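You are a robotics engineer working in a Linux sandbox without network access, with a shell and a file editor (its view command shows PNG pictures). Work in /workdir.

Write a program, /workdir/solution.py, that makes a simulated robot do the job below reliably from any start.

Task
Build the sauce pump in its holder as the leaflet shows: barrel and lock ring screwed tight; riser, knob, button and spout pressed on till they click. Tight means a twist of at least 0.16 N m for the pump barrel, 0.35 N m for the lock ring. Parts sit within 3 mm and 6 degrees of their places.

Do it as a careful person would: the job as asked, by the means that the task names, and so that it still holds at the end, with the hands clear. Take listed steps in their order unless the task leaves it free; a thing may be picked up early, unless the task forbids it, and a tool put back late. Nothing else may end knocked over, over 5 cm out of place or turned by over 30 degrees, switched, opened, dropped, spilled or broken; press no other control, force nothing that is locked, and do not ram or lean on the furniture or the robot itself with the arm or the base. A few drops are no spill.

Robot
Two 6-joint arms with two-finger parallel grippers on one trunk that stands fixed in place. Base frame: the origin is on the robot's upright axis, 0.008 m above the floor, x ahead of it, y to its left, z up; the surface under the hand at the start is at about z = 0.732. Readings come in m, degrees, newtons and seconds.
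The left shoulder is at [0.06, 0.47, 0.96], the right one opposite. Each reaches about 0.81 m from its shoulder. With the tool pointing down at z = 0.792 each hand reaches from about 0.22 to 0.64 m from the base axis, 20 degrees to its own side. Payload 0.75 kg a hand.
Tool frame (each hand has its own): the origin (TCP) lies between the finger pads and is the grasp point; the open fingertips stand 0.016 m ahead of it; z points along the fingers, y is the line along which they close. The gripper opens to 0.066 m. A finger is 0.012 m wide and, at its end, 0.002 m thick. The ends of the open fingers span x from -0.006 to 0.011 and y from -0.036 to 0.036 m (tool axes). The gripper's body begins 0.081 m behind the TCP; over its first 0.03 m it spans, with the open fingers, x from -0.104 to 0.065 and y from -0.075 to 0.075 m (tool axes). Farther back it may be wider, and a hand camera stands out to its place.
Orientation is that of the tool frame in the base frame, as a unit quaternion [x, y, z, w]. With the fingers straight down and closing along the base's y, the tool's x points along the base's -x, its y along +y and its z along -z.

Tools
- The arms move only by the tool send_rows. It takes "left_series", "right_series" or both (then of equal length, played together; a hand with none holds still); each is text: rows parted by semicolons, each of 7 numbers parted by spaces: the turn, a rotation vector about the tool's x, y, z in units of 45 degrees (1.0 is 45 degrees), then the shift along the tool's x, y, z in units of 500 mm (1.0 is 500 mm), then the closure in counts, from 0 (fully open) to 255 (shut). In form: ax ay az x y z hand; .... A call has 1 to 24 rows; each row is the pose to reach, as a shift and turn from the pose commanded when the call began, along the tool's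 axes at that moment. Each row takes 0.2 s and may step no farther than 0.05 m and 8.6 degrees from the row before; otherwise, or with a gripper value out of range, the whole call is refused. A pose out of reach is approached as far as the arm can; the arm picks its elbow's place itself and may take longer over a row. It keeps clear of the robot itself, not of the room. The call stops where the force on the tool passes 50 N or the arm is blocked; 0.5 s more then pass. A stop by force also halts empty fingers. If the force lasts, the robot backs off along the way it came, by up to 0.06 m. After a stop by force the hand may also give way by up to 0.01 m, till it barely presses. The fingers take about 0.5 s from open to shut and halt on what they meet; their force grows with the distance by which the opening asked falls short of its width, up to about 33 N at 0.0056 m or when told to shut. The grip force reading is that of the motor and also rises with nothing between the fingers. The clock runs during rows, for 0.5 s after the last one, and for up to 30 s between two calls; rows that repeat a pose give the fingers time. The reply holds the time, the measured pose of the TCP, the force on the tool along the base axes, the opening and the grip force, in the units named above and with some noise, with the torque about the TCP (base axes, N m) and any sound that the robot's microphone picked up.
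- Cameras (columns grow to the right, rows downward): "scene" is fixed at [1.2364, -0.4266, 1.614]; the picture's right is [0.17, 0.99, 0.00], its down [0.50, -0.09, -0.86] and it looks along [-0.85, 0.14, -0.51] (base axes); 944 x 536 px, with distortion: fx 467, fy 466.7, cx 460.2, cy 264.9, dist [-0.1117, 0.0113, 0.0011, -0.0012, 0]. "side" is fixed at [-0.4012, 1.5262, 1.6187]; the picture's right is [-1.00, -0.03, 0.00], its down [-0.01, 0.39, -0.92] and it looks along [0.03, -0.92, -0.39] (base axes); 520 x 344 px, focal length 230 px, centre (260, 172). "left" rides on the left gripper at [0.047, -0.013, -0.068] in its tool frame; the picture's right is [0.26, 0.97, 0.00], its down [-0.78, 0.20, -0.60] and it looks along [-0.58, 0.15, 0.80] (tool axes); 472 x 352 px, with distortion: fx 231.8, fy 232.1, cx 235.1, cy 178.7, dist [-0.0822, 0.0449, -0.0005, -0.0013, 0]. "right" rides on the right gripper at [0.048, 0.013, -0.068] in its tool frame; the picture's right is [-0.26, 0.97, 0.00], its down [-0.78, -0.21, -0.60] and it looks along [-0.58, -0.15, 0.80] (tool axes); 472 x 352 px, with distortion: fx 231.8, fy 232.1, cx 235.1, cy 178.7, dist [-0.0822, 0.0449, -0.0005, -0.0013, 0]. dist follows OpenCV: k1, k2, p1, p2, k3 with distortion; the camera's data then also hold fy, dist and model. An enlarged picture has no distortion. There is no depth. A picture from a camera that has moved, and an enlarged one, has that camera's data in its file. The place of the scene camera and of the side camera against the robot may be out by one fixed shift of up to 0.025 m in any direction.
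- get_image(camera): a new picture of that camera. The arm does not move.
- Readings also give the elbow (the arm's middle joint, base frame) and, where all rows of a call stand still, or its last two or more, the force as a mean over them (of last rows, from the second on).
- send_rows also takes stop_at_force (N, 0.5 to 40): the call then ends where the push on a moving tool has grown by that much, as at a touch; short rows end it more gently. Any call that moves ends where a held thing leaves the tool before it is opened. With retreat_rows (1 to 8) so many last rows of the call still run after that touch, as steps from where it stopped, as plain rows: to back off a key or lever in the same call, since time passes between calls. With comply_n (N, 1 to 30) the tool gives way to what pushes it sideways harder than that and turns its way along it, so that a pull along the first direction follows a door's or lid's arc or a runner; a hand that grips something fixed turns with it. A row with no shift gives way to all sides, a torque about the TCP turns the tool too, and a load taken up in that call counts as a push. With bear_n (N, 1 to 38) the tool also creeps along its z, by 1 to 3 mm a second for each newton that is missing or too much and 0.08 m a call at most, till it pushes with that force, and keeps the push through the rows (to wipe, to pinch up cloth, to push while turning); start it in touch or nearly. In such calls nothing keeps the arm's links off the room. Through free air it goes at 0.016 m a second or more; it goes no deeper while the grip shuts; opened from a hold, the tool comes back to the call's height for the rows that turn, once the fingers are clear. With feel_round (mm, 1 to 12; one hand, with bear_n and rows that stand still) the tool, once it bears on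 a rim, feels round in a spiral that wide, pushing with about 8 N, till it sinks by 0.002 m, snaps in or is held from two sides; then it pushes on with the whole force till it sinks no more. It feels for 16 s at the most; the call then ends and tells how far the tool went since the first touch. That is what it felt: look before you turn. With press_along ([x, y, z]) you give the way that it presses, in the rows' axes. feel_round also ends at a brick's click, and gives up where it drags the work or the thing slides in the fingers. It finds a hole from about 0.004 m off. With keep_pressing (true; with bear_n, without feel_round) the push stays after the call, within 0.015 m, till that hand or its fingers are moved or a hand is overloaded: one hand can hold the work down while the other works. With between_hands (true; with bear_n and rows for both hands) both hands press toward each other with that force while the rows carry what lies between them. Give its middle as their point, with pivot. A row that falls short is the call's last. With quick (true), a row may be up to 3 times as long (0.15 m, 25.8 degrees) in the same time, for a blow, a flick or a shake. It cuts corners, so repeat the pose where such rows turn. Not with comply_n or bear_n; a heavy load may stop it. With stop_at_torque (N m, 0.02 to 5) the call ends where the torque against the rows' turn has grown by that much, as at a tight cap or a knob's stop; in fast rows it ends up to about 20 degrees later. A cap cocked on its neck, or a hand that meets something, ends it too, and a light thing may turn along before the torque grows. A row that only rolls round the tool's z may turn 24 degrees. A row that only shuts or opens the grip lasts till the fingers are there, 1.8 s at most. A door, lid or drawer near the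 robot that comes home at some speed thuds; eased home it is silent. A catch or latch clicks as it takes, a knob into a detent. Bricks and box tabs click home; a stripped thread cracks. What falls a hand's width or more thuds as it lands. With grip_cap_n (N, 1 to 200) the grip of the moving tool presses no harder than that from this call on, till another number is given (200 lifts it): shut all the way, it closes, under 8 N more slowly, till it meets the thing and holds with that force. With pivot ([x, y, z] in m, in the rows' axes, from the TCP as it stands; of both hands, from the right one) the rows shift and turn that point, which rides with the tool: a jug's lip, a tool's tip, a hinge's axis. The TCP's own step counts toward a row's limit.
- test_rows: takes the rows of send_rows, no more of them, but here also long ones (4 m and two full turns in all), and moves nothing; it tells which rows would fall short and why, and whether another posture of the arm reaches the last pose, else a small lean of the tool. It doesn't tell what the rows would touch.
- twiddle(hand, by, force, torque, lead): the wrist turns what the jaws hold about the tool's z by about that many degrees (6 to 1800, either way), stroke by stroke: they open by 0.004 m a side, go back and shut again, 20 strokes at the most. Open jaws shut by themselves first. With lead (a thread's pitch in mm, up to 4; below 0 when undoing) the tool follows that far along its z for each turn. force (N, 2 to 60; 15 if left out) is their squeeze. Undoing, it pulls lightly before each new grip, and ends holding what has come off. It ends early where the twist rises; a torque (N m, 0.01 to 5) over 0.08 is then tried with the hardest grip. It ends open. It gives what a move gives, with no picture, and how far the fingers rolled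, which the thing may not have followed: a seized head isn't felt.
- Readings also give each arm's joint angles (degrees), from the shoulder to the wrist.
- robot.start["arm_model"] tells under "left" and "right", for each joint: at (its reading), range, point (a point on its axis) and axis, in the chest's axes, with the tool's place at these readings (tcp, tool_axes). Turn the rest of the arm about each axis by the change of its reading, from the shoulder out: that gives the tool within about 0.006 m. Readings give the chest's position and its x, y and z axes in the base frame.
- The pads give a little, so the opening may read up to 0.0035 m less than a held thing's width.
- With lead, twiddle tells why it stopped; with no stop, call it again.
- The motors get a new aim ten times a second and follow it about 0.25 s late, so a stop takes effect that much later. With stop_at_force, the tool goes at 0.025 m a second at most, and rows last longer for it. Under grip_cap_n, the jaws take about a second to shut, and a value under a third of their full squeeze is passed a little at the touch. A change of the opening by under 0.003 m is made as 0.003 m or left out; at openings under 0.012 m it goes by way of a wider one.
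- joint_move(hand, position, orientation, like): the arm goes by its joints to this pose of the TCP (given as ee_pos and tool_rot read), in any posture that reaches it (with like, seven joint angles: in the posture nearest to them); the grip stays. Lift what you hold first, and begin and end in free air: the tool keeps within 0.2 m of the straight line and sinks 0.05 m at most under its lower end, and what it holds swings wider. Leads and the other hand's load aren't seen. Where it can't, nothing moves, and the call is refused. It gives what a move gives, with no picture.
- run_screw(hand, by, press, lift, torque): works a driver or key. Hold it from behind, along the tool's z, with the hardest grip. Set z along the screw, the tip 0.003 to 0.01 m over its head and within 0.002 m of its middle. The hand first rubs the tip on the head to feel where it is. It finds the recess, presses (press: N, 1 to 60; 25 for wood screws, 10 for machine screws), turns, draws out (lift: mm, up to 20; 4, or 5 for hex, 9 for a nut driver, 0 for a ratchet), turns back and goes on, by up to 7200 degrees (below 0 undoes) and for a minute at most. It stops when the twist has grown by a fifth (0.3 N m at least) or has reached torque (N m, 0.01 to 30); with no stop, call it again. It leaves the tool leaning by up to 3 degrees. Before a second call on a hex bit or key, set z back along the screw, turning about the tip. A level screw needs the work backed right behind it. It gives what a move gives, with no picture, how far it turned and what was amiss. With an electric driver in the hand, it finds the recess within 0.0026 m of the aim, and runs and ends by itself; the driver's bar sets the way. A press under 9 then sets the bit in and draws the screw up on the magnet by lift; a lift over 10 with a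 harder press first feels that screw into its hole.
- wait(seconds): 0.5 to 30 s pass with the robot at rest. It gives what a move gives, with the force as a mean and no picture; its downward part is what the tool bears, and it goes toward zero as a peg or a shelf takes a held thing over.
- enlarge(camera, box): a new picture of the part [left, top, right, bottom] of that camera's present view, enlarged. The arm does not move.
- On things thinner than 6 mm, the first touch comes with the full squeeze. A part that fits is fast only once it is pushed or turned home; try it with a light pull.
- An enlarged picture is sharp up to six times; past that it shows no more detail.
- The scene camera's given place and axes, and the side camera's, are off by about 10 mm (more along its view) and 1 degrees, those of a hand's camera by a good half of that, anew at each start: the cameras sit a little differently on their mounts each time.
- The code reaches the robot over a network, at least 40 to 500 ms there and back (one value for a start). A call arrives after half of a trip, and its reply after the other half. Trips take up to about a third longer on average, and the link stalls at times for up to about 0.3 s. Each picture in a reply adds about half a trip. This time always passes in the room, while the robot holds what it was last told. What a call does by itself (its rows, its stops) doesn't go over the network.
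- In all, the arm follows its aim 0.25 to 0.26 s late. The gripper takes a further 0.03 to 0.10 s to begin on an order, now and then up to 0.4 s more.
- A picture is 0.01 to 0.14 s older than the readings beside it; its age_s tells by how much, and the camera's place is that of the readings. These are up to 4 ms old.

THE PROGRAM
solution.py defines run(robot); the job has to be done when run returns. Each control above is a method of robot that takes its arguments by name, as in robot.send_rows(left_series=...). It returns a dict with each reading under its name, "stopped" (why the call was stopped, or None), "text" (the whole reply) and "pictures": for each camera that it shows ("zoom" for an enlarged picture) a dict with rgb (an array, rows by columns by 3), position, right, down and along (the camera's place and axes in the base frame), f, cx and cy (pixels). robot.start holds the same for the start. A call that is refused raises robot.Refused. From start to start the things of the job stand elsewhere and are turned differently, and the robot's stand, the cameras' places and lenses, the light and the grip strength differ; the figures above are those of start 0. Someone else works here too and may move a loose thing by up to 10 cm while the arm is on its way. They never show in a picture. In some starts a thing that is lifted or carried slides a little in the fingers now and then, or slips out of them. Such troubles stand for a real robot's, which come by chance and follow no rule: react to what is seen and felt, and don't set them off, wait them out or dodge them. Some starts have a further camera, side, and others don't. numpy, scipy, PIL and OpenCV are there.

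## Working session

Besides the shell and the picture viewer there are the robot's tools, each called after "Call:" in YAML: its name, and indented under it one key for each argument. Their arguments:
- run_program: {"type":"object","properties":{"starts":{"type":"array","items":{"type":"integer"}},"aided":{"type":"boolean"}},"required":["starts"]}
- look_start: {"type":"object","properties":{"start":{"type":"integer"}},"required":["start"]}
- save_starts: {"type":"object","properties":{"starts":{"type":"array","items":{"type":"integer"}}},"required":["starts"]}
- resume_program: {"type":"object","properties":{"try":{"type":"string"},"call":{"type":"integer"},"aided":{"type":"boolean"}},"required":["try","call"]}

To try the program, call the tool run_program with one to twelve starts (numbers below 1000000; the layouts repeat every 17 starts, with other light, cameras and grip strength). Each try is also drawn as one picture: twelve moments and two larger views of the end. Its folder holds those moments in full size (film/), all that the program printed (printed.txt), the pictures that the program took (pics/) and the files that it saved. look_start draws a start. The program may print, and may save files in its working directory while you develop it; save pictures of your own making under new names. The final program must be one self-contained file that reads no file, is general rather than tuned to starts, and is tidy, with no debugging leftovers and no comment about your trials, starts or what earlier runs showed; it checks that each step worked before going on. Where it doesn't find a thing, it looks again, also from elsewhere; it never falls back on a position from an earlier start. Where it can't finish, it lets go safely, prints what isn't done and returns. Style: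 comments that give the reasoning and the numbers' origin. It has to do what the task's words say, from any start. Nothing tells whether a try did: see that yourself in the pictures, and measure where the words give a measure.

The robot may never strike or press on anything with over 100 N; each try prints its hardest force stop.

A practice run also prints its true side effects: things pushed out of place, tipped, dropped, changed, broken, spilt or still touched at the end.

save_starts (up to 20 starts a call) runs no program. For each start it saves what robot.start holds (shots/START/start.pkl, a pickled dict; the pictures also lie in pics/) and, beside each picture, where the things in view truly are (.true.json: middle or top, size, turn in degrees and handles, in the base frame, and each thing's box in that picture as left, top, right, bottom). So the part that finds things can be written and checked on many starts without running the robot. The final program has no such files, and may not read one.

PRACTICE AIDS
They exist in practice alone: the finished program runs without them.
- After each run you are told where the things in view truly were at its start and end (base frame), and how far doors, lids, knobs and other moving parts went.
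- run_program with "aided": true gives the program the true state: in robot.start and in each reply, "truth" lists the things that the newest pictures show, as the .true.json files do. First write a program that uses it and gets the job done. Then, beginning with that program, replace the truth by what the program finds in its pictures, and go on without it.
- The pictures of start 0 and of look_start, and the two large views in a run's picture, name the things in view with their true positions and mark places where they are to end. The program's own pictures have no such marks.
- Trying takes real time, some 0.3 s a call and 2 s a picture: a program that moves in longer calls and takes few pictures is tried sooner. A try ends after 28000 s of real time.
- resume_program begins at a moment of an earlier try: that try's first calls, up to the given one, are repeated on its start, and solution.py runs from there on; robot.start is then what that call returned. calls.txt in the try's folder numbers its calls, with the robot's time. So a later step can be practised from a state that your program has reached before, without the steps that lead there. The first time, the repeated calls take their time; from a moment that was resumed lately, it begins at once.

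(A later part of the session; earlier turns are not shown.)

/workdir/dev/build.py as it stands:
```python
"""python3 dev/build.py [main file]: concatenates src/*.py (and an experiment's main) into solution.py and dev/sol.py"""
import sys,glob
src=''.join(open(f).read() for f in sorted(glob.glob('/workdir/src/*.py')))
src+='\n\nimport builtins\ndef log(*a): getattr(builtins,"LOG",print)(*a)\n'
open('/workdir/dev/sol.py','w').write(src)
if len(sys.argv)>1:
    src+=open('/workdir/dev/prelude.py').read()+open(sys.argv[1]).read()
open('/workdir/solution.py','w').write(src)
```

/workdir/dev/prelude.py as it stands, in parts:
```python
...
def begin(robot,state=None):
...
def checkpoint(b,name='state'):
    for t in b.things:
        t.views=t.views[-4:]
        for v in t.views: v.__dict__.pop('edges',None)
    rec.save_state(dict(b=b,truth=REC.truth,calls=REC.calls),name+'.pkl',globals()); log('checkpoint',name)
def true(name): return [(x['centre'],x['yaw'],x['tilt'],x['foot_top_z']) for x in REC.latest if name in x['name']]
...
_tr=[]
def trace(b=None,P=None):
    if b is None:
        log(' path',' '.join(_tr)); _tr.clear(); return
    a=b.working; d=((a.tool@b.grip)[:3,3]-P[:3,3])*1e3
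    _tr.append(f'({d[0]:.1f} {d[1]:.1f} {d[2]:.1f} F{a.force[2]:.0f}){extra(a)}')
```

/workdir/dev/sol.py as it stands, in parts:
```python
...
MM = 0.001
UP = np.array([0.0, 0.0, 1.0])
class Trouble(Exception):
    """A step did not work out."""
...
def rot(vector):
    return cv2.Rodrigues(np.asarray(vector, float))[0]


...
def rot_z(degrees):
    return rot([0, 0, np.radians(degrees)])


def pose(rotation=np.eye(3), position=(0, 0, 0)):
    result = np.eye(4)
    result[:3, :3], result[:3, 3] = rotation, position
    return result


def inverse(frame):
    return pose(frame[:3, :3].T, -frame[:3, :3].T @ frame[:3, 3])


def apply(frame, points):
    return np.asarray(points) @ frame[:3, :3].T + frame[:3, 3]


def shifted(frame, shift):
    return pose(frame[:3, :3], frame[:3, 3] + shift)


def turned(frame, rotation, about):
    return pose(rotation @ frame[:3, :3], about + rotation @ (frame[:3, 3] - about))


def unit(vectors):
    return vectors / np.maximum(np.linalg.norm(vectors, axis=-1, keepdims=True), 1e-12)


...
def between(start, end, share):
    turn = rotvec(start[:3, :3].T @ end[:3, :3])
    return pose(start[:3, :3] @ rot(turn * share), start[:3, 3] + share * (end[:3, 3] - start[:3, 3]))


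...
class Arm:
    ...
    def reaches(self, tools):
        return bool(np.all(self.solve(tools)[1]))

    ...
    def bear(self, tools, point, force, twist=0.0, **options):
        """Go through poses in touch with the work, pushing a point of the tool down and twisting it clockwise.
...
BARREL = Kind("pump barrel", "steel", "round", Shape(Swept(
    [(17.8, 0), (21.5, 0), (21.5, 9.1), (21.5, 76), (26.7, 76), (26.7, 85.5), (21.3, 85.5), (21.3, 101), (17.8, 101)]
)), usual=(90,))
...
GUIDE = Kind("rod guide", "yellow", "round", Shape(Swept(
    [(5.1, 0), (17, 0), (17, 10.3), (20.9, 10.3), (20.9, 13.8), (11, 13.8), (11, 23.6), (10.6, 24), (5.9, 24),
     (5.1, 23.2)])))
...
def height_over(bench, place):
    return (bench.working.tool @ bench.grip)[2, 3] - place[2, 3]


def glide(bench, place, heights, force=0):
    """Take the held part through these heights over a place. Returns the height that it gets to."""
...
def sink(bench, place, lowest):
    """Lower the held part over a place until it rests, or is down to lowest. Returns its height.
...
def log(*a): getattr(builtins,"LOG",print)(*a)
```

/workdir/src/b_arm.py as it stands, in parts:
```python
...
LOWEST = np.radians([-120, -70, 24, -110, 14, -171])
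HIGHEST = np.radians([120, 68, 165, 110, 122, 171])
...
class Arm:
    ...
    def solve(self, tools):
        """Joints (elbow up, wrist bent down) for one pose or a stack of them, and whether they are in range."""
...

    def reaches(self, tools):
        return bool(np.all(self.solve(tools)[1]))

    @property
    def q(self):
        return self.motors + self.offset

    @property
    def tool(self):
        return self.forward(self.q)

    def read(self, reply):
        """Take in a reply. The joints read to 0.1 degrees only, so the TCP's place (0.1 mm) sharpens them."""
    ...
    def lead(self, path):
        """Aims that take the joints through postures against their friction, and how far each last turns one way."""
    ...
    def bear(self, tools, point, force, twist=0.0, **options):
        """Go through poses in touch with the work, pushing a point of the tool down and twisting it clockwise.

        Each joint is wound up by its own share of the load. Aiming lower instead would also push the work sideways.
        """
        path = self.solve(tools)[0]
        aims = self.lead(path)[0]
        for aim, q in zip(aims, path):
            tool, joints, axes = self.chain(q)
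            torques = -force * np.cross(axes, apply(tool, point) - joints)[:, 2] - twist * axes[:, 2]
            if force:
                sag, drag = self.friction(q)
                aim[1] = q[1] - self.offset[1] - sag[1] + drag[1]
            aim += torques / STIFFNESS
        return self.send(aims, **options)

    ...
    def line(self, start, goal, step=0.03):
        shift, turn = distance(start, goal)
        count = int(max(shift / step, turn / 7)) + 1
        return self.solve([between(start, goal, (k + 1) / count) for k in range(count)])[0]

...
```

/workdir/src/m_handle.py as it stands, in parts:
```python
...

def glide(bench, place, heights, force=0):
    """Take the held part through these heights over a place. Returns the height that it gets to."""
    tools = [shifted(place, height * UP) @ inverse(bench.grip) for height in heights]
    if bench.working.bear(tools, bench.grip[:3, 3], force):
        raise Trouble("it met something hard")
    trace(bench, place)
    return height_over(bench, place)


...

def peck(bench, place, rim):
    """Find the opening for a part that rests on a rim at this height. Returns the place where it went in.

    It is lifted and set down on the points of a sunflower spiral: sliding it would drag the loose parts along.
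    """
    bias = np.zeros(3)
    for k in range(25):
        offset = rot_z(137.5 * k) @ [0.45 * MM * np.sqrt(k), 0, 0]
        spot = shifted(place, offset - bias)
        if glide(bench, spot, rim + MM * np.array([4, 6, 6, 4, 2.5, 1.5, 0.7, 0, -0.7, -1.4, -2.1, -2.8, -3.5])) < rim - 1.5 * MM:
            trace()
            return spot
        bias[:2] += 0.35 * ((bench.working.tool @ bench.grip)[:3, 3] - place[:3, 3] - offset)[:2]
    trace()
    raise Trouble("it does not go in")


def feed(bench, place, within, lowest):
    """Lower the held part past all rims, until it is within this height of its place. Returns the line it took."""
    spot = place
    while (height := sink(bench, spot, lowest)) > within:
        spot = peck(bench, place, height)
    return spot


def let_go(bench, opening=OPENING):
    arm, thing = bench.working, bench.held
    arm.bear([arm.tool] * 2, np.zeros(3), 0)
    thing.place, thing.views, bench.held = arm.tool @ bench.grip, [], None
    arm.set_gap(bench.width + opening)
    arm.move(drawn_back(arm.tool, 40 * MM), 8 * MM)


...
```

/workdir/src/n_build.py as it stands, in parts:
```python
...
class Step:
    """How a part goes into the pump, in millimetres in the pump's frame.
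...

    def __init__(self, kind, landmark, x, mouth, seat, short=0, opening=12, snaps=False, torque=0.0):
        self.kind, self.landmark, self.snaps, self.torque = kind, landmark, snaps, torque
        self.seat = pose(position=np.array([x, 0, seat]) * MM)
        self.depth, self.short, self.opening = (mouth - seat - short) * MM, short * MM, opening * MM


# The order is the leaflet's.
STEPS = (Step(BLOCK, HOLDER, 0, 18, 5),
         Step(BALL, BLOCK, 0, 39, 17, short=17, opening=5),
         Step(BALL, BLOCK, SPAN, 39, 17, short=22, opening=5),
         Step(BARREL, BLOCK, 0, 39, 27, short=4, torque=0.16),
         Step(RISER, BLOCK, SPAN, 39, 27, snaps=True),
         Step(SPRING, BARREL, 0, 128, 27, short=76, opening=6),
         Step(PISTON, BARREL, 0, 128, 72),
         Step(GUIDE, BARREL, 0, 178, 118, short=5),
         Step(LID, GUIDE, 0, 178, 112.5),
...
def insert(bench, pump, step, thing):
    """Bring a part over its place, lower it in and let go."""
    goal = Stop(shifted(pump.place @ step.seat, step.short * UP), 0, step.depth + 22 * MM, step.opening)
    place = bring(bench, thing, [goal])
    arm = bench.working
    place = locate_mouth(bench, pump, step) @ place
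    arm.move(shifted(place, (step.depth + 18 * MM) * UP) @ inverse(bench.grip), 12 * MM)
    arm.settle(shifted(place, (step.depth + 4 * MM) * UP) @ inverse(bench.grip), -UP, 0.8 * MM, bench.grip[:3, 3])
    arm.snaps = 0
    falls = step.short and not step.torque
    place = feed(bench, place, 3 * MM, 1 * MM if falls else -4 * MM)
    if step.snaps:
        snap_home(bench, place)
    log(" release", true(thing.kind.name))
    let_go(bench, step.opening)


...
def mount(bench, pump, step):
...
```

Call:
resume_program:
  try: "032_start17"
  call: 367
  aided: true

```text
start 17: the program ran to its end; ended at 820 s after 8 calls; force stops 0; side effects: sp guide is still touched; picture: runs/033_start17/film.png
truly, at the start (base frame, m): valve block middle [0.311, 0.306, 0.749], turned 107.0 degrees; valve ball middle [0.617, -0.13, 0.74], turned 30.0 degrees; valve ball middle [0.635, -0.217, 0.74], turned -135.0 degrees; return spring middle [0.582, 0.163, 0.754], turned 159.0 degrees; piston middle [0.398, -0.056, 0.785], turned -65.0 degrees; rod guide middle [0.35, 0.151, 0.744], turned 177.0 degrees; pump lid middle [0.369, -0.186, 0.739], turned -90.0 degrees; portion ring middle [0.447, -0.294, 0.736], turned -92.0 degrees; pump barrel middle [0.31, 0.05, 0.757], turned -131.0 degrees; riser pipe middle [0.59, -0.04, 0.747], turned 12.0 degrees; lock ring middle [0.484, 0.354, 0.743], turned -135.0 degrees; pump knob middle [0.324, -0.052, 0.743], turned -128.0 degrees; colour button middle [0.645, -0.374, 0.739], turned 115.0 degrees; spout middle [0.619, -0.291, 0.746], turned -27.0 degrees; drying board middle [0.553, -0.225, 0.743], turned -86.0 degrees
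truly, at the end (base frame, m): valve block middle [0.473, 0.03, 0.754], turned -87.0 degrees; piston middle [0.468, 0.061, 0.858], turned -111.0 degrees; rod guide middle [0.467, 0.062, 0.873], turned -77.0 degrees; pump lid middle [0.369, -0.186, 0.739], turned -90.0 degrees; portion ring middle [0.251, -0.091, 0.736], turned 17.0 degrees; portion ring middle [0.447, -0.294, 0.736], turned -92.0 degrees; pump barrel middle [0.471, 0.058, 0.809], turned 61.0 degrees; riser pipe middle [0.474, -0.008, 0.813], turned -73.0 degrees; lock ring middle [0.484, 0.354, 0.743], turned -135.0 degrees; pump knob middle [0.324, -0.052, 0.743], turned -128.0 degrees; colour button middle [0.645, -0.374, 0.739], turned 115.0 degrees; spout middle [0.619, -0.291, 0.746], turned -27.0 degrees; pump leaflet middle [0.798, 0.024, 0.864], turned -87.0 degrees; drying board middle [0.553, -0.225, 0.743], turned -86.0 degrees; ham rose middle [0.41, -0.617, 0.744], turned -105.0 degrees; ham rose middle [0.474, -0.613, 0.744], turned 110.0 degrees
```

```bash
cd /workdir && grep -v "settle\|plan\|hover\| gap \|released" $(ls -d runs/*|tail -1)/log.txt | cut -c1-220
```

```text
[368]  path (0.4 -0.4 44.2 F-3)
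[368] [([0.471, 0.058, 0.911], -94.0, 0, [0.899, 0.923])] [([0.471, 0.057, 0.866], -117.0, 0, [0.812, 0.919])] [-1.8  2.  -3. ] [-0.09 -0.18 -0.01]
[372]  path (-0.1 0.2 37.0 F1) (1.1 -0.6 35.3 F6) (1.0 -0.6 35.4 F3) (1.4 -0.8 35.3 F13)
[372]  path 
[372] [([0.472, 0.057, 0.902], -94.0, 0, [0.89, 0.914])] [([0.472, 0.057, 0.857], -117.0, 0, [0.804, 0.91])] [ 4.7 -3.  12.9] [0.14 0.18 0.  ]
[373]  path (0.8 -0.5 33.3 F13)
[373] [([0.471, 0.057, 0.9], -79.0, 0, [0.888, 0.912])] [([0.471, 0.057, 0.857], -109.0, 0, [0.804, 0.91])] [ 5.8 -4.7 12.9] [ 0.04  0.14 -0.1 ]
[374]  path (0.7 -0.3 31.3 F22)
[374] [([0.471, 0.057, 0.898], -78.0, 0, [0.886, 0.91])] [([0.471, 0.057, 0.857], -109.0, 0, [0.804, 0.91])] [ 1.6  0.1 21.7] [-0.17 -0.09 -0.01]
[375]  path (-4.8 4.8 5.6 F8)
[375] [([0.467, 0.062, 0.873], -77.0, 3, [0.859, 0.886])] [([0.468, 0.061, 0.858], -111.0, 6, [0.803, 0.913])] [-0.1  0.4  8.4] [ 0.1   0.02 -0.01]
```

```bash
cd /workdir
cat > dev/exp_d.py <<'E'
def run(robot):
    b=begin(robot,'032_start17/blocked.pkl'); place=b.P; a=b.working; h=h0=height_over(b,place)
    def T(): trace(); log(true('guide'),true('piston'),a.force,a.moment)
    for yaw in range(-10,-130,-10):
        h=height_over(b,place)
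        a.bear([shifted(place@pose(rot_z(yaw+d)),h*UP)@inverse(b.grip) for d in(8,6,4,2,0)],b.grip[:3,3],5); trace(b,place); T(); Q=place@pose(rot_z(yaw))
        if height_over(b,place)<h0-7*MM: break
    sink(b,Q,0); T()
E
python3 dev/build.py dev/exp_d.py
```

```text
(no output)
```

Call:
resume_program:
  try: "032_start17"
  call: 367
  aided: true

```text
start 17: the program ran to its end; ended at 830 s after 14 calls; force stops 0; side effects: sp guide is still touched; picture: runs/034_start17/film.png
truly, at the start (base frame, m): valve block middle [0.311, 0.306, 0.749], turned 107.0 degrees; valve ball middle [0.617, -0.13, 0.74], turned 30.0 degrees; valve ball middle [0.635, -0.217, 0.74], turned -135.0 degrees; return spring middle [0.582, 0.163, 0.754], turned 159.0 degrees; piston middle [0.398, -0.056, 0.785], turned -65.0 degrees; rod guide middle [0.35, 0.151, 0.744], turned 177.0 degrees; pump lid middle [0.369, -0.186, 0.739], turned -90.0 degrees; portion ring middle [0.447, -0.294, 0.736], turned -92.0 degrees; pump barrel middle [0.31, 0.05, 0.757], turned -131.0 degrees; riser pipe middle [0.59, -0.04, 0.747], turned 12.0 degrees; lock ring middle [0.484, 0.354, 0.743], turned -135.0 degrees; pump knob middle [0.324, -0.052, 0.743], turned -128.0 degrees; colour button middle [0.645, -0.374, 0.739], turned 115.0 degrees; spout middle [0.619, -0.291, 0.746], turned -27.0 degrees; drying board middle [0.553, -0.225, 0.743], turned -86.0 degrees
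truly, at the end (base frame, m): valve block middle [0.47, 0.03, 0.759], turned -89.0 degrees; piston middle [0.457, 0.069, 0.86], turned 156.0 degrees; rod guide middle [0.452, 0.075, 0.901], turned 147.0 degrees; pump lid middle [0.369, -0.186, 0.739], turned -90.0 degrees; portion ring middle [0.251, -0.091, 0.736], turned 17.0 degrees; portion ring middle [0.447, -0.294, 0.736], turned -92.0 degrees; pump barrel middle [0.464, 0.062, 0.812], turned 60.0 degrees; riser pipe middle [0.466, -0.003, 0.821], turned -74.0 degrees; lock ring middle [0.484, 0.354, 0.743], turned -135.0 degrees; pump knob middle [0.324, -0.052, 0.743], turned -128.0 degrees; spout middle [0.619, -0.291, 0.746], turned -27.0 degrees; pump leaflet middle [0.798, 0.024, 0.864], turned -87.0 degrees; drying board middle [0.553, -0.225, 0.743], turned -86.0 degrees; ham rose middle [0.41, -0.617, 0.744], turned -105.0 degrees; ham rose middle [0.474, -0.613, 0.744], turned 110.0 degrees; ham dish middle [0.475, -0.616, 0.739], turned -88.0 degrees
```

```bash
cd /workdir && grep -v "settle\|plan\|hover\| gap \|released" $(ls -d runs/*|tail -1)/log.txt | cut -c1-220
```

```text
[368]  path (1.0 -0.1 35.5 F3)
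[368] [([0.472, 0.058, 0.902], -103.0, 0, [0.89, 0.914])] [([0.471, 0.057, 0.857], -127.0, 0, [0.804, 0.91])] [-5.5  5.4  2.9] [ 0.01 -0.15  0.03]
[369]  path (0.1 0.3 35.5 F3)
[369] [([0.471, 0.058, 0.902], -113.0, 0, [0.89, 0.914])] [([0.471, 0.057, 0.857], -137.0, 0, [0.804, 0.91])] [-7.4  6.9  2.9] [-0.09 -0.19  0.05]
[370]  path (0.1 0.0 35.4 F2)
[370] [([0.471, 0.058, 0.902], -123.0, 0, [0.89, 0.914])] [([0.471, 0.057, 0.857], -146.0, 0, [0.804, 0.91])] [-7.1  7.7  1.7] [-0.15 -0.17  0.09]
[371]  path (0.4 -0.0 35.3 F2)
[371] [([0.471, 0.058, 0.902], -133.0, 0, [0.89, 0.914])] [([0.471, 0.057, 0.857], -157.0, 0, [0.804, 0.91])] [-9.1  7.7  1.8] [-0.16 -0.18  0.04]
[372]  path (0.4 -0.0 35.4 F2)
[372] [([0.471, 0.058, 0.902], -143.0, 0, [0.89, 0.914])] [([0.471, 0.057, 0.857], -166.0, 0, [0.804, 0.91])] [-9.2  6.9  2.2] [-0.18 -0.19  0.07]
[373]  path (0.7 -0.1 35.4 F2)
[373] [([0.471, 0.058, 0.902], -153.0, 0, [0.89, 0.914])] [([0.471, 0.057, 0.857], -176.0, 0, [0.804, 0.91])] [-8.8  8.2  1.9] [-0.1  -0.18  0.08]
[374]  path (-0.5 1.1 35.7 F4)
[374] [([0.47, 0.059, 0.902], -163.0, 1, [0.89, 0.914])] [([0.47, 0.058, 0.857], 174.0, 1, [0.803, 0.911])] [-2.4  1.8  4.3] [-0.17 -0.24  0.08]
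[375]  path (-4.1 5.9 36.3 F7)
[375] [([0.466, 0.064, 0.903], -173.0, 1, [0.89, 0.915])] [([0.468, 0.061, 0.858], 169.0, 6, [0.803, 0.913])] [-0.5  1.5  6.6] [-0.27 -0.18  0.06]
[376]  path (-8.2 8.2 36.2 F8)
[376] [([0.462, 0.067, 0.903], 177.0, 1, [0.89, 0.915])] [([0.466, 0.062, 0.858], 167.0, 8, [0.803, 0.914])] [ 1.8 -0.4  7.5] [-0.21 -0.1   0.15]
[377]  path (-13.7 10.6 34.6 F5)
[377] [([0.457, 0.069, 0.901], 167.0, 2, [0.888, 0.914])] [([0.462, 0.065, 0.859], 167.0, 10, [0.803, 0.915])] [-0.4 -0.3  5.3] [-0.58 -0.35  0.06]
[378]  path (-15.9 14.2 34.9 F11)
[378] [([0.454, 0.073, 0.901], 157.0, 3, [0.888, 0.914])] [([0.459, 0.068, 0.859], 164.0, 10, [0.803, 0.916])] [ 1.9 -1.3 10.9] [-0.49 -0.36  0.14]
[379]  path (-18.7 17.1 34.9 F8)
[379] [([0.452, 0.075, 0.901], 148.0, 4, [0.888, 0.915])] [([0.457, 0.069, 0.86], 156.0, 12, [0.803, 0.916])] [ 1.8 -1.   8.1] [-0.46 -0.42  0.15]
[381]  path (-19.0 16.8 34.7 F14) (-18.5 16.7 34.6 F10)
[381]  path 
[381] [([0.452, 0.075, 0.901], 147.0, 5, [0.888, 0.915])] [([0.457, 0.069, 0.86], 156.0, 12, [0.803, 0.916])] [-0.9  0.3  9.9] [-0.33 -0.2  -0.02]
```

```bash
cd /workdir && cat > dev/exp_d.py <<'E'
def run(robot):
    b=begin(robot,'032_start17/blocked.pkl'); place=b.P; a=b.working; h=h0=height_over(b,place)
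    def T(): trace(); log(true('guide'),true('piston'),a.force,REC.now)
    # taps: up, then a fast way down with a small overshoot
    for up,over in((10,4),(10,8),(15,8),(15,12),(15,12),(15,16),(15,16),(15,16),(15,20),(15,20)):
        h=height_over(b,place)
        glide(b,place,h+MM*np.array([up/2,up,up,-over,-2,-2])); log(up,over); T()
        if height_over(b,place)<h0-6*MM: break
    h=sink(b,place,.02); T()
    glide(b,place,h+MM*np.array([2,4,6,7,7])); T()
    sink(b,place,0); T()
E
python3 dev/build.py dev/exp_d.py
```

```text
(no output)
```

Call:
resume_program:
  try: "032_start17"
  call: 367
  aided: true

```text
start 17: the program ran to its end; ended at 842 s after 18 calls; force stops 0; side effects: sp guide is still touched; picture: runs/035_start17/film.png
truly, at the start (base frame, m): valve block middle [0.311, 0.306, 0.749], turned 107.0 degrees; valve ball middle [0.617, -0.13, 0.74], turned 30.0 degrees; valve ball middle [0.635, -0.217, 0.74], turned -135.0 degrees; return spring middle [0.582, 0.163, 0.754], turned 159.0 degrees; piston middle [0.398, -0.056, 0.785], turned -65.0 degrees; rod guide middle [0.35, 0.151, 0.744], turned 177.0 degrees; pump lid middle [0.369, -0.186, 0.739], turned -90.0 degrees; portion ring middle [0.447, -0.294, 0.736], turned -92.0 degrees; pump barrel middle [0.31, 0.05, 0.757], turned -131.0 degrees; riser pipe middle [0.59, -0.04, 0.747], turned 12.0 degrees; lock ring middle [0.484, 0.354, 0.743], turned -135.0 degrees; pump knob middle [0.324, -0.052, 0.743], turned -128.0 degrees; colour button middle [0.645, -0.374, 0.739], turned 115.0 degrees; spout middle [0.619, -0.291, 0.746], turned -27.0 degrees; drying board middle [0.553, -0.225, 0.743], turned -86.0 degrees
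truly, at the end (base frame, m): valve block middle [0.472, 0.03, 0.754], turned -87.0 degrees; piston middle [0.471, 0.058, 0.857], turned -118.0 degrees; rod guide middle [0.471, 0.058, 0.901], turned -93.0 degrees; pump lid middle [0.369, -0.186, 0.739], turned -90.0 degrees; portion ring middle [0.251, -0.091, 0.736], turned 17.0 degrees; portion ring middle [0.447, -0.294, 0.736], turned -92.0 degrees; pump barrel middle [0.471, 0.058, 0.809], turned 62.0 degrees; riser pipe middle [0.474, -0.008, 0.813], turned -72.0 degrees; lock ring middle [0.484, 0.354, 0.743], turned -135.0 degrees; pump knob middle [0.324, -0.052, 0.743], turned -128.0 degrees; spout middle [0.619, -0.291, 0.746], turned -27.0 degrees; pump leaflet middle [0.798, 0.024, 0.864], turned -87.0 degrees; drying board middle [0.553, -0.225, 0.743], turned -86.0 degrees; ham rose middle [0.41, -0.617, 0.744], turned -105.0 degrees; ham rose middle [0.474, -0.613, 0.744], turned 110.0 degrees; ham dish middle [0.475, -0.616, 0.739], turned -88.0 degrees
```

```bash
cd /workdir && grep -v "settle\|plan\|hover\| gap \|released" $(ls -d runs/*|tail -1)/log.txt | cut -c1-220
```

```text
[368] 10 4
[368]  path (2.1 -1.1 40.7 F0)
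[368] [([0.473, 0.057, 0.907], -94.0, 1, [0.895, 0.919])] [([0.472, 0.057, 0.862], -117.0, 1, [0.809, 0.915])] [ 1.5 -1.1  0. ] 808.7
[369] 10 8
[369]  path (0.4 0.5 38.5 F-5)
[369] [([0.471, 0.058, 0.905], -94.0, 0, [0.893, 0.917])] [([0.471, 0.058, 0.86], -117.0, 0, [0.806, 0.913])] [ 1.6 -1.2 -4.8] 810.7
[370] 15 8
[370]  path (1.7 -2.0 40.7 F-2)
[370] [([0.472, 0.056, 0.907], -93.0, 1, [0.895, 0.919])] [([0.472, 0.057, 0.857], -118.0, 0, [0.804, 0.91])] [ 4.6 -3.9 -1.9] 812.8
[371] 15 12
[371]  path (-0.6 0.2 40.3 F-2)
[371] [([0.47, 0.058, 0.907], -93.0, 0, [0.895, 0.919])] [([0.471, 0.057, 0.857], -118.0, 1, [0.804, 0.91])] [ 5.3 -5.5 -2.1] 814.8
[372] 15 12
[372]  path (0.1 0.2 42.3 F-0)
[372] [([0.471, 0.058, 0.909], -93.0, 0, [0.896, 0.921])] [([0.471, 0.057, 0.857], -118.0, 0, [0.804, 0.91])] [ 7.7 -8.6 -0.1] 816.9
[373] 15 16
[373]  path (-1.1 -0.8 40.0 F-2)
[373] [([0.47, 0.057, 0.906], -93.0, 0, [0.894, 0.919])] [([0.471, 0.057, 0.857], -118.0, 1, [0.804, 0.91])] [ 5.1 -4.3 -2.3] 818.9
[374] 15 16
[374]  path (1.1 -0.9 44.1 F-2)
[374] [([0.472, 0.057, 0.911], -93.0, 1, [0.898, 0.923])] [([0.472, 0.057, 0.857], -118.0, 0, [0.804, 0.91])] [-1.2  0.9 -2.2] 820.9
[375] 15 16
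[375]  path (-0.0 0.0 43.3 F-3)
[375] [([0.471, 0.058, 0.91], -94.0, 0, [0.898, 0.922])] [([0.472, 0.057, 0.857], -118.0, 0, [0.804, 0.91])] [ 0.  -1.3 -3.4] 822.9
[376] 15 20
[376]  path (0.2 0.1 39.3 F-5)
[376] [([0.471, 0.058, 0.906], -93.0, 0, [0.894, 0.918])] [([0.471, 0.058, 0.861], -118.0, 0, [0.808, 0.914])] [ 0.9 -1.7 -5. ] 825.1
[377] 15 20
[377]  path (-0.4 -1.1 39.3 F-4)
[377] [([0.471, 0.057, 0.906], -93.0, 0, [0.894, 0.918])] [([0.47, 0.057, 0.861], -118.0, 1, [0.808, 0.914])] [-0.9  0.5 -4.5] 827.4
[380]  path (0.5 -0.6 34.9 F4) (1.9 -1.2 34.9 F11) (0.8 -0.6 34.8 F12)
[380]  path 
[380] [([0.471, 0.057, 0.901], -93.0, 1, [0.889, 0.914])] [([0.471, 0.058, 0.857], -118.0, 0, [0.804, 0.91])] [ 5.3 -3.6 11.7] 832.8
[381]  path (-0.6 0.6 39.8 F-1)
[381] [([0.47, 0.059, 0.906], -93.0, 0, [0.894, 0.918])] [([0.47, 0.058, 0.862], -118.0, 1, [0.808, 0.915])] [ 8.7 -8.8 -0.7] 834.4
[385]  path (0.4 0.0 37.7 F3) (0.6 -0.2 34.7 F6) (1.7 -1.4 34.6 F12) (0.8 -0.4 34.7 F6)
[385]  path 
[385] [([0.471, 0.058, 0.901], -93.0, 0, [0.889, 0.913])] [([0.471, 0.058, 0.857], -118.0, 0, [0.804, 0.91])] [-0.7  1.6  5.9] 841.7
```

```bash
cd /workdir && cat > dev/exp_d.py <<'E'
def run(robot):
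    b=begin(robot,'032_start17/blocked.pkl'); place=b.P; a=b.working; h=h0=height_over(b,place)
    def T(): trace(); log(true('guide'),true('piston'),a.force,REC.now)
    for F in(5,5,5,8,8,8,8,11,11,11,11,14,14):
        h=height_over(b,place); P=shifted(place,h*UP); ax=unit((P[:3,3]-a.shoulder)*[1,1,0])
        tools=[turned(P,rot(ax*np.radians(d)),apply(P,[0,0,.01]))@inverse(b.grip) for d in(2,4,2,0,-2,-4,-2,0)*2]
        assert a.reaches(tools)
        a.bear(tools,b.grip[:3,3],F); trace(b,place); log(F); T()
        if height_over(b,place)<h0-7*MM: break
    h=sink(b,place,.018); T()
    glide(b,place,h+MM*np.array([2,4,5,5])); T()
    sink(b,place,0); T()
E
python3 dev/build.py dev/exp_d.py
```

```text
(no output)
```

Call:
resume_program:
  try: "032_start17"
  call: 367
  aided: true

```text
start 17: the program ran to its end; ended at 846 s after 14 calls; force stops 0; side effects: sp guide is still touched; picture: runs/036_start17/film.png
truly, at the start (base frame, m): valve block middle [0.311, 0.306, 0.749], turned 107.0 degrees; valve ball middle [0.617, -0.13, 0.74], turned 30.0 degrees; valve ball middle [0.635, -0.217, 0.74], turned -135.0 degrees; return spring middle [0.582, 0.163, 0.754], turned 159.0 degrees; piston middle [0.398, -0.056, 0.785], turned -65.0 degrees; rod guide middle [0.35, 0.151, 0.744], turned 177.0 degrees; pump lid middle [0.369, -0.186, 0.739], turned -90.0 degrees; portion ring middle [0.447, -0.294, 0.736], turned -92.0 degrees; pump barrel middle [0.31, 0.05, 0.757], turned -131.0 degrees; riser pipe middle [0.59, -0.04, 0.747], turned 12.0 degrees; lock ring middle [0.484, 0.354, 0.743], turned -135.0 degrees; pump knob middle [0.324, -0.052, 0.743], turned -128.0 degrees; colour button middle [0.645, -0.374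, 0.739], turned 115.0 degrees; spout middle [0.619, -0.291, 0.746], turned -27.0 degrees; drying board middle [0.553, -0.225, 0.743], turned -86.0 degrees
truly, at the end (base frame, m): valve block middle [0.473, 0.03, 0.754], turned -88.0 degrees; piston middle [0.471, 0.057, 0.857], turned -119.0 degrees; rod guide middle [0.471, 0.057, 0.894], turned -93.0 degrees; pump lid middle [0.369, -0.186, 0.739], turned -90.0 degrees; portion ring middle [0.251, -0.091, 0.736], turned 17.0 degrees; portion ring middle [0.447, -0.294, 0.736], turned -92.0 degrees; pump barrel middle [0.471, 0.058, 0.809], turned 61.0 degrees; riser pipe middle [0.474, -0.008, 0.813], turned -73.0 degrees; lock ring middle [0.484, 0.354, 0.743], turned -135.0 degrees; pump knob middle [0.324, -0.052, 0.743], turned -128.0 degrees; spout middle [0.619, -0.291, 0.746], turned -27.0 degrees; pump leaflet middle [0.798, 0.024, 0.864], turned -87.0 degrees; drying board middle [0.553, -0.225, 0.743], turned -86.0 degrees; ham rose middle [0.41, -0.617, 0.744], turned -105.0 degrees; ham rose middle [0.474, -0.613, 0.744], turned 110.0 degrees; ham dish middle [0.475, -0.616, 0.739], turned -88.0 degrees
```

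```bash
cd /workdir && grep -v "settle\|plan\|hover\| gap \|released" $(ls -d runs/*|tail -1)/log.txt | cut -c7-200 | paste - - - | sed 's/  */ /g'
```

```text
5	 path (0.4 -0.6 34.3 F12)	[([0.471, 0.057, 0.901], -94.0, 1, [0.889, 0.913])] [([0.471, 0.057, 0.857], -117.0, 0, [0.804, 0.91])] [ 0.9 -0.4 12.4] 810.7
5	 path (0.3 -0.7 33.6 F12)	[([0.471, 0.057, 0.9], -94.0, 1, [0.888, 0.912])] [([0.471, 0.057, 0.857], -118.0, 0, [0.804, 0.91])] [ 5.6 -5. 12. ] 814.6
5	 path (0.2 -0.8 32.6 F3)	[([0.471, 0.057, 0.899], -93.0, 1, [0.887, 0.911])] [([0.471, 0.057, 0.857], -118.0, 0, [0.804, 0.91])] [-5.7 5.6 3.3] 818.4
8	 path (0.6 -1.0 31.2 F14)	[([0.471, 0.057, 0.898], -93.0, 1, [0.886, 0.91])] [([0.471, 0.057, 0.857], -118.0, 0, [0.804, 0.91])] [ 5.2 -5.1 13.9] 822.3
8	 path (0.6 -1.0 30.3 F10)	[([0.471, 0.057, 0.897], -93.0, 1, [0.885, 0.909])] [([0.471, 0.057, 0.857], -118.0, 0, [0.804, 0.91])] [-3.6 3. 9.9] 826.2
8	 path (0.9 -1.1 29.0 F14)	[([0.471, 0.057, 0.896], -94.0, 1, [0.883, 0.908])] [([0.471, 0.057, 0.857], -119.0, 0, [0.804, 0.91])] [ 5.7 -5.3 14.5] 830.0
8	 path (0.4 -0.8 27.8 F13)	[([0.471, 0.057, 0.894], -93.0, 1, [0.882, 0.907])] [([0.471, 0.057, 0.857], -119.0, 0, [0.804, 0.91])] [-0.8 0.5 12.6] 833.8
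 path (1.7 -1.7 28.1 F7) (0.5 -0.7 27.9 F5)	 path 	[([0.471, 0.057, 0.894], -93.0, 0, [0.882, 0.907])] [([0.471, 0.057, 0.857], -118.0, 0, [0.804, 0.91])] [-2.5 2.7 5.1] 837.5
 path (-0.0 -0.4 34.3 F-3)	[([0.471, 0.058, 0.901], -93.0, 0, [0.889, 0.913])] [([0.471, 0.058, 0.863], -119.0, 0, [0.81, 0.916])] [-2. 1.6 -3. ] 838.9	 path (-0.3 -0.0 30.1 F-3) (0.5 -0.7 28.3 F-0) (0.4 -1.0 27.8 F2) (0.6 -0.7 27.7 F8)
 path 	[([0.471, 0.057, 0.894], -93.0, 1, [0.882, 0.907])] [([0.471, 0.057, 0.857], -119.0, 0, [0.804, 0.91])] [-2.9 3.3 8.2] 846.1	
```

```bash
cd /workdir && cat > dev/exp_d.py <<'E'
def run(robot):
    b=begin(robot,'032_start17/blocked.pkl'); place=b.P; a=b.working; h=h0=height_over(b,place)
    def T(): log(_tr.pop(),true('guide')[0][1:],true('piston')[0][1:])
    for F in(6,)*16:
        h=height_over(b,place); P=shifted(place,h*UP); ax=unit((P[:3,3]-a.shoulder)*[1,1,0])
        tools=[turned(P,rot(ax*np.radians(d)),apply(P,[0,0,.01]))@inverse(b.grip) for d in(5,0,-5,0)*3+(0,)]
        assert a.reaches(tools)
        a.bear(tools,b.grip[:3,3],F); trace(b,place); T()
        if height_over(b,place)<8*MM: break
    h=height_over(b,place)
    glide(b,place,h+MM*np.array([2,4,5,5])); T()
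    sink(b,place,0); log(true('guide'))
E
python3 dev/build.py dev/exp_d.py
```

```text
(no output)
```

Call:
resume_program:
  try: "032_start17"
  call: 367
  aided: true

```text
start 17: the program ran to its end; ended at 864 s after 20 calls; force stops 0; side effects: sp guide is still touched; picture: runs/037_start17/film.png
truly, at the start (base frame, m): valve block middle [0.311, 0.306, 0.749], turned 107.0 degrees; valve ball middle [0.617, -0.13, 0.74], turned 30.0 degrees; valve ball middle [0.635, -0.217, 0.74], turned -135.0 degrees; return spring middle [0.582, 0.163, 0.754], turned 159.0 degrees; piston middle [0.398, -0.056, 0.785], turned -65.0 degrees; rod guide middle [0.35, 0.151, 0.744], turned 177.0 degrees; pump lid middle [0.369, -0.186, 0.739], turned -90.0 degrees; portion ring middle [0.447, -0.294, 0.736], turned -92.0 degrees; pump barrel middle [0.31, 0.05, 0.757], turned -131.0 degrees; riser pipe middle [0.59, -0.04, 0.747], turned 12.0 degrees; lock ring middle [0.484, 0.354, 0.743], turned -135.0 degrees; pump knob middle [0.324, -0.052, 0.743], turned -128.0 degrees; colour button middle [0.645, -0.374, 0.739], turned 115.0 degrees; spout middle [0.619, -0.291, 0.746], turned -27.0 degrees; drying board middle [0.553, -0.225, 0.743], turned -86.0 degrees
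truly, at the end (base frame, m): valve block middle [0.473, 0.03, 0.754], turned -87.0 degrees; piston middle [0.471, 0.058, 0.857], turned -119.0 degrees; rod guide middle [0.47, 0.058, 0.863], turned -93.0 degrees; pump lid middle [0.369, -0.186, 0.739], turned -90.0 degrees; portion ring middle [0.251, -0.091, 0.736], turned 17.0 degrees; portion ring middle [0.447, -0.294, 0.736], turned -92.0 degrees; pump barrel middle [0.471, 0.058, 0.809], turned 61.0 degrees; riser pipe middle [0.474, -0.008, 0.813], turned -73.0 degrees; lock ring middle [0.484, 0.354, 0.743], turned -135.0 degrees; pump knob middle [0.324, -0.052, 0.743], turned -128.0 degrees; spout middle [0.619, -0.291, 0.746], turned -27.0 degrees; pump leaflet middle [0.798, 0.024, 0.864], turned -87.0 degrees; drying board middle [0.553, -0.225, 0.743], turned -86.0 degrees; ham rose middle [0.41, -0.617, 0.744], turned -105.0 degrees; ham rose middle [0.474, -0.613, 0.744], turned 110.0 degrees; ham dish middle [0.475, -0.616, 0.739], turned -88.0 degrees
```

```bash
cd /workdir && grep -v "settle\|plan\|hover\| gap \|released" $(ls -d runs/*|tail -1)/log.txt | cut -c7-200
```

```text
(0.4 -1.0 32.6 F14) (-94.0, 1, [0.887, 0.912]) (-117.0, 0, [0.804, 0.91])
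(0.2 -0.9 31.6 F11) (-94.0, 1, [0.886, 0.91]) (-117.0, 0, [0.804, 0.91])
(0.3 -0.9 30.4 F10) (-93.0, 1, [0.885, 0.909]) (-118.0, 0, [0.804, 0.91])
(0.4 -1.2 28.9 F11) (-93.0, 1, [0.883, 0.908]) (-118.0, 0, [0.804, 0.91])
(0.1 -0.8 27.9 F9) (-93.0, 1, [0.882, 0.907]) (-118.0, 0, [0.804, 0.91])
(0.0 -0.8 26.5 F11) (-93.0, 1, [0.881, 0.905]) (-118.0, 0, [0.804, 0.91])
(0.1 -1.4 25.5 F13) (-93.0, 1, [0.88, 0.904]) (-119.0, 0, [0.804, 0.91])
(0.4 -1.7 24.3 F12) (-93.0, 1, [0.879, 0.903]) (-119.0, 0, [0.804, 0.91])
(0.5 -1.5 23.1 F11) (-93.0, 1, [0.878, 0.902]) (-119.0, 0, [0.804, 0.91])
(0.5 -1.3 22.2 F13) (-93.0, 1, [0.877, 0.901]) (-119.0, 0, [0.804, 0.91])
(0.2 -0.7 19.9 F5) (-93.0, 0, [0.874, 0.899]) (-119.0, 0, [0.804, 0.91])
(-0.3 -0.1 15.4 F10) (-93.0, 0, [0.87, 0.894]) (-119.0, 0, [0.804, 0.91])
(-0.5 -0.6 13.5 F12) (-93.0, 0, [0.868, 0.892]) (-119.0, 0, [0.804, 0.91])
(-0.5 -0.7 12.7 F8) (-93.0, 1, [0.867, 0.892]) (-119.0, 0, [0.804, 0.91])
(-1.1 1.5 4.9 F10) (-93.0, 1, [0.859, 0.884]) (-119.0, 1, [0.804, 0.911])
(0.5 -0.2 11.1 F-4) (-93.0, 0, [0.866, 0.89]) (-119.0, 0, [0.804, 0.91])
 path (0.6 0.1 9.1 F1) (0.5 0.2 4.7 F-1) (1.7 -0.8 4.1 F2) (-0.4 0.5 -3.9 F-1)
[([0.47, 0.058, 0.863], -93.0, 1, [0.85, 0.875])]
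```

```bash
cd /workdir
python3 - <<'E'
p='src/m_handle.py'; s=open(p).read()
old=s[s.index("def glide("):s.index("def peck(")]
new='''def steer(bench, place, poses, force=0):
    """Take the held part through poses over a place, pressing it down. Returns the height that it gets to."""
    if bench.working.bear(poses @ inverse(bench.grip), bench.grip[:3, 3], force):
        raise Trouble("it met something hard")
    trace(bench, place)
    return height_over(bench, place)


def glide(bench, place, heights, force=0):
    return steer(bench, place, [shifted(place, height * UP) for height in heights], force)


def sink(bench, place, lowest):
    """Lower the held part over a place until it rests, or is down to lowest. Returns its height.

    The arm gives by 1 mm for 2 N, so a step of 4 mm that is blocked presses lightly and shows as a lag.
    """
    height, stalls = height_over(bench, place), 0
    while height > lowest and stalls < 2:
        step = 2 * MM if stalls else min(4 * MM, height - lowest + 2 * MM)
        before, height = height, glide(bench, place, height - step * np.array([0.4, 0.7, 0.85, 0.94, 0.98, 1]), 2 * stalls)
        stalls = stalls + 1 if before - height < 0.8 * MM else 0
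    trace()
    return height


def rock(bench, place, lowest):
    """Walk a part down a rod that it grips, by rocking it. Under a plain push the soft arm would lunge as it frees."""
    height, force = height_over(bench, place), 6
    outward = unit((place[:3, 3] - bench.working.shoulder) * [1, 1, 0])
    while height > lowest and force < 24:
        here = shifted(place, height * UP)
        poses = [turned(here, rot(outward * np.radians(tilt)), bench.held.middle * [0, 0, 0] + apply(here, bench.held.shape.middle))
                 for tilt in (4, 0, -4, 0) * 4 + (0,)]
        before, height = height, steer(bench, place, poses, force)
        force = force + 2 if before - height < 0.8 * MM else max(force - 1, 5)
        if before - height > 6 * MM:
            break
    trace()
    if force >= 24:
        raise Trouble("it sticks on the rod")


'''.replace("bench.held.middle * [0, 0, 0] + ","")
s=s.replace(old,new)
old=s[s.index("def feed("):s.index("def let_go(")]
new='''def feed(bench, place, lowest, rubbing=(0, 0)):
    """Lower the held part into a place, past all rims and the heights where it rubs. Returns the line it took."""
    spot = place
    for _ in range(10):
        height = sink(bench, spot, lowest)
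        if height < 3 * MM:
            return spot
        if rubbing[0] < height < rubbing[1]:
            rock(bench, place, rubbing[0])
        else:
            spot = peck(bench, place, height)
    raise Trouble("it does not go in")


'''
s=s.replace(old,new)
open(p,'w').write(s)
p='src/b_arm.py'; s=open(p).read()
s=s.replace('''        path = self.solve(tools)[0]
        aims = self.lead(path)[0]
''','''        path = self.postures(tools)
        aims = self.lead(path)[0]
''')
s=s.replace('''    def reaches(self, tools):
        return bool(np.all(self.solve(tools)[1]))
''','''    def reaches(self, tools):
        return bool(np.all(self.solve(tools)[1]))

    def postures(self, tools):
        """Joints for poses that were planned to be in range, and may since have shifted a little."""
        q = self.solve(tools)[0]
        if np.any(np.maximum(LOWEST - q, q - HIGHEST) > np.radians(5)):
            raise Trouble("the arm does not reach there")
        return q
''')
s=s.replace("        return self.solve([between(start, goal, (k + 1) / count) for k in range(count)])[0]","        return self.postures([between(start, goal, (k + 1) / count) for k in range(count)])")
open(p,'w').write(s)
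p='src/n_build.py'; s=open(p).read()
s=s.replace("snaps=False, torque=0.0):","snaps=False, torque=0.0, rubs=(0, 0)):")
s=s.replace("short * MM, opening * MM\n","short * MM, opening * MM\n        self.rubbing = (np.array(rubs) - seat) * MM\n")
s=s.replace("Step(GUIDE, BARREL, 0, 178, 118, short=5)","Step(GUIDE, BARREL, 0, 178, 118, rubs=(131, 163))")
s=s.replace("feed(bench, place, 3 * MM, 1 * MM if falls else -4 * MM)","feed(bench, place, 1 * MM if falls else -4 * MM, step.rubbing)")
open(p,'w').write(s)
E
cat > dev/exp_d.py <<'E'
def run(robot):
    b=begin(robot,'032_start17/blocked.pkl'); pump=b.pump; place=b.P; s=STEPS[7]; th=b.held
    feed(b,place,-.004,s.rubbing); let_go(b); th.place=pump.place@s.seat; pump.parts.append(th); checkpoint(b,'s7')
    for k,s in list(enumerate(STEPS))[8:]:
        log('STEP',s.kind.name); mount(b,pump,s); checkpoint(b,f's{k}')
E
python3 dev/build.py dev/exp_d.py
```

```text
(no output)
```

Call:
resume_program:
  try: "032_start17"
  call: 367
  aided: true

```text
start 17: the program crashed; ended at 1200 s after 159 calls; force stops 0; side effects: sp lock is still touched; picture: runs/038_start17/film.png
truly, at the start (base frame, m): valve block middle [0.311, 0.306, 0.749], turned 107.0 degrees; valve ball middle [0.617, -0.13, 0.74], turned 30.0 degrees; valve ball middle [0.635, -0.217, 0.74], turned -135.0 degrees; return spring middle [0.582, 0.163, 0.754], turned 159.0 degrees; piston middle [0.398, -0.056, 0.785], turned -65.0 degrees; rod guide middle [0.35, 0.151, 0.744], turned 177.0 degrees; pump lid middle [0.369, -0.186, 0.739], turned -90.0 degrees; portion ring middle [0.447, -0.294, 0.736], turned -92.0 degrees; pump barrel middle [0.31, 0.05, 0.757], turned -131.0 degrees; riser pipe middle [0.59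, -0.04, 0.747], turned 12.0 degrees; lock ring middle [0.484, 0.354, 0.743], turned -135.0 degrees; pump knob middle [0.324, -0.052, 0.743], turned -128.0 degrees; colour button middle [0.645, -0.374, 0.739], turned 115.0 degrees; spout middle [0.619, -0.291, 0.746], turned -27.0 degrees; drying board middle [0.553, -0.225, 0.743], turned -86.0 degrees
truly, at the end (base frame, m): valve block middle [0.47, 0.029, 0.759], turned -87.0 degrees; piston middle [0.44, 0.05, 0.859], turned -119.0 degrees; rod guide middle [0.439, 0.05, 0.864], turned -92.0 degrees; pump lid middle [0.444, 0.03, 0.853], turned -88.0 degrees; portion ring middle [0.251, -0.091, 0.736], turned 17.0 degrees; portion ring middle [0.447, -0.294, 0.736], turned -92.0 degrees; pump barrel middle [0.453, 0.054, 0.814], turned 63.0 degrees; riser pipe middle [0.456, -0.012, 0.815], turned -73.0 degrees; lock ring middle [0.44, 0.051, 0.86], turned -169.0 degrees; pump knob middle [0.324, -0.052, 0.743], turned -128.0 degrees; spout middle [0.619, -0.291, 0.746], turned -27.0 degrees; pump leaflet middle [0.798, 0.024, 0.864], turned -87.0 degrees; drying board middle [0.553, -0.225, 0.743], turned -86.0 degrees; ham rose middle [0.41, -0.617, 0.744], turned -105.0 degrees; ham rose middle [0.474, -0.613, 0.744], turned 110.0 degrees; ham dish middle [0.475, -0.616, 0.739], turned -88.0 degrees
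Traceback (most recent call last):
  File "solution.py", line 1966, in run
    log('STEP',s.kind.name); mount(b,pump,s); checkpoint(b,f's{k}')
                             ~~~~~^^^^^^^^^^
  File "solution.py", line 1916, in mount
    screw(bench, step, thing)
    ~~~~~^^^^^^^^^^^^^^^^^^^^
  File "solution.py", line 1884, in screw
    stopped = arm.bear(rows, middle, 12, stop_at_torque=0.2)
  File "solution.py", line 272, in bear
    return self.send(aims, **options)
           ~~~~~~~~~^^^^^^^^^^^^^^^^^
  File "solution.py", line 234, in send
    raise Lost("it slipped out of the fingers")
<run_path>.Lost: it slipped out of the fingers
```

```bash
cd /workdir && grep -v "settle\|plan\|hover\| gap \|released" $(ls -d runs/*|tail -1)/log.txt | cut -c1-460
```

```text
[369]  path (1.3 -0.6 35.6 F5) (0.6 -0.1 35.5 F4)
[375]  path (0.8 -0.6 33.9 F12) (0.7 -0.6 32.7 F11) (0.8 -1.0 31.8 F12) (0.4 -0.7 30.5 F10) (-0.4 0.4 25.7 F8) (-0.4 1.3 18.2 F10)
[377]  path (1.8 -1.2 18.3 F10) (1.4 -1.3 18.3 F4)
[379]  path (-0.2 -1.0 14.2 F11) (-1.5 2.0 8.0 F2)
[382]  path (0.4 0.3 2.3 F1) (-0.1 0.3 -1.9 F-1) (0.6 -0.1 -4.8 F9)
[385] checkpoint s7
[385] STEP pump lid
[385] hold right lean 20 [ 0.3  -0.21  0.75] pick [ 37.  26. 126.  45.  28.  70.]
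[394]  in hand 0.61 0.64 [2.03 1.35 0.22] [ 1.73  0.62 -0.65] 0.0027
[394] hold right lean 19 [0.4  0.01 0.86] goal [ 49.  46.  58.  17.  64. 117.]
[396]  in hand 0.64 0.64 [-0.56  0.57 -3.1 ] [ 3.11  0.62 -0.06] 0.0027
[396] hold right lean 19 [0.4  0.01 0.86] goal [ 50.  45.  62.  15.  60. 118.]
[398]  in hand 0.66 0.64 [-0.17  0.05 -0.32] [ 0.26  0.25 -0.05] 0.0027
[398]  peek 0.81 0.02
[400]  mouth 0.62 [1.38 1.19 0.09]
[424]  path (0.5 0.2 66.5 F0) (0.9 0.9 64.5 F-1) (0.4 -0.3 61.2 F-1) (0.3 -1.3 57.4 F0) (0.3 -1.3 52.6 F-0) (-0.1 -0.8 46.8 F-1) (-0.3 -0.4 40.7 F-0) (0.1 -0.7 36.4 F0) (0.8 -0.1 33.7 F-0) (0.8 -0.2 30.0 F0) (0.1 -0.6 25.9 F-1) (0.8 -0.1 22.0 F-1) (0.0 -0.4 17.8 F0) (0.2 0.1 14.8 F-0) (0.9 -0.3 10.8 F-1) (0.5 -0.1 7.9 F0) (0.9 -0.1 6.4 F1) (1.0 -0.3 4.3 F-0) (0.9 0.2 3.2 F2) (0.9 0.3 3.0 F1) (1.0 0.2 2.5 F2)
[424]  release [([0.472, 0.036, 0.853], -89.0, 5, [0.839, 0.867])]
[428]  after 0.63 [-0.11  1.62  1.11] [-1.26  0.1  -0.72] [([0.473, 0.037, 0.851], -89.0, 0, [0.844, 0.858])]
[428] checkpoint s8
[428] STEP lock ring
[428] hold left lean 9 [0.48 0.36 0.75] pick [ 11.  34. 105.  12.  35. 123.]
[436]  in hand 0.53 0.54 [-0.25  0.23  0.28] [-0.11 -0.28 -0.02] 0.0551
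[436] hold left lean 10 [0.47 0.06 0.87] goal [ 43.  45.  57.   6.  69. 148.]
[438]  in hand 0.52 0.54 [-0.01  0.03  0.07] [0.03 0.02 0.01] 0.0551
[438]  peek 0.95 0.04
[440]  mouth 0.68 [-1.34 -0.72  0.38]
[459]  path (0.3 0.6 58.7 F2) (0.2 -0.4 52.9 F3) (1.2 -0.1 50.2 F1) (0.6 -0.8 47.0 F1) (-0.4 1.1 37.6 F2) (-1.2 0.1 30.6 F-0) (0.9 -0.4 27.3 F3) (0.1 -0.5 21.4 F2) (0.6 0.1 17.1 F1) (0.0 -0.5 11.3 F-0) (0.3 0.6 5.2 F1) (0.2 0.2 2.0 F4) (0.5 -0.4 1.8 F12) (0.3 -0.7 2.0 F4)
[459]  release [([0.471, 0.058, 0.864], -149.0, 0, [0.853, 0.875])]
[462] checkpoint screw_lock
[462]  stroke left 288 lean 0 [[45.0, 56.0, 36.0, -0.0, 88.0, 157.0], [45.0, 56.0, 36.0, -0.0, 88.0, -127.0]]
[470]   turned 284 0.0551 [-3.3  3.5 11.6] [-0.14 -0.09  0.08] [-0.07 -0.31 -0.19] [ 0.11 -0.18  0.37] 
[482]   turned 284 0.0558 [-1.5  2.2 13.2] [0.23 0.15 0.06] [ 0.02 -0.   -0.29] [0.04 0.04 0.67] 
[494]   turned 284 0.0558 [ 1.1 -1.9 16.1] [0.19 0.14 0.06] [-0.76 -0.31 -0.43] [ 0.12 -0.01  0.26] 
[506]   turned 236 0.0551 [-9.2 10.3  0. ] [-0.29 -0.29 -0.1 ] [ 0.17 -1.22  0.44] [ 0.03 -0.11  1.46] stopped in row 14 (left hand): the torque grew by the amount asked; the commanded pose is now the measured one
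[507]   twist 0.3 [-3.   3.1 11.2] [-0.27 -0.31  0.26] [ 0.32 -1.08  0.14] [-0.02 -0.17  1.28] 
[508]   twist 0.45 [ 2.4 -2.3 13. ] [ 0.01 -0.12  0.33] [ 0.44 -1.01  0.11] [-0.05 -0.2   0.89] 
[509]   twist 0.6 [ 5.8 -6.3 14.9] [0.11 0.06 0.38] [ 0.67 -1.11  0.  ] [-0.03 -0.31  0.06] 
[510]   twist 0.75 [ 6.2 -6.4 15.3] [0.19 0.15 0.47] [ 0.65 -1.28  0.01] [-0.05 -0.33 -0.95] 
[511]   twist 0.9 [ 6.3 -6.2 16. ] [0.34 0.24 0.72] [ 0.65 -1.28  0.03] [-0.07 -0.36 -1.35] 
```

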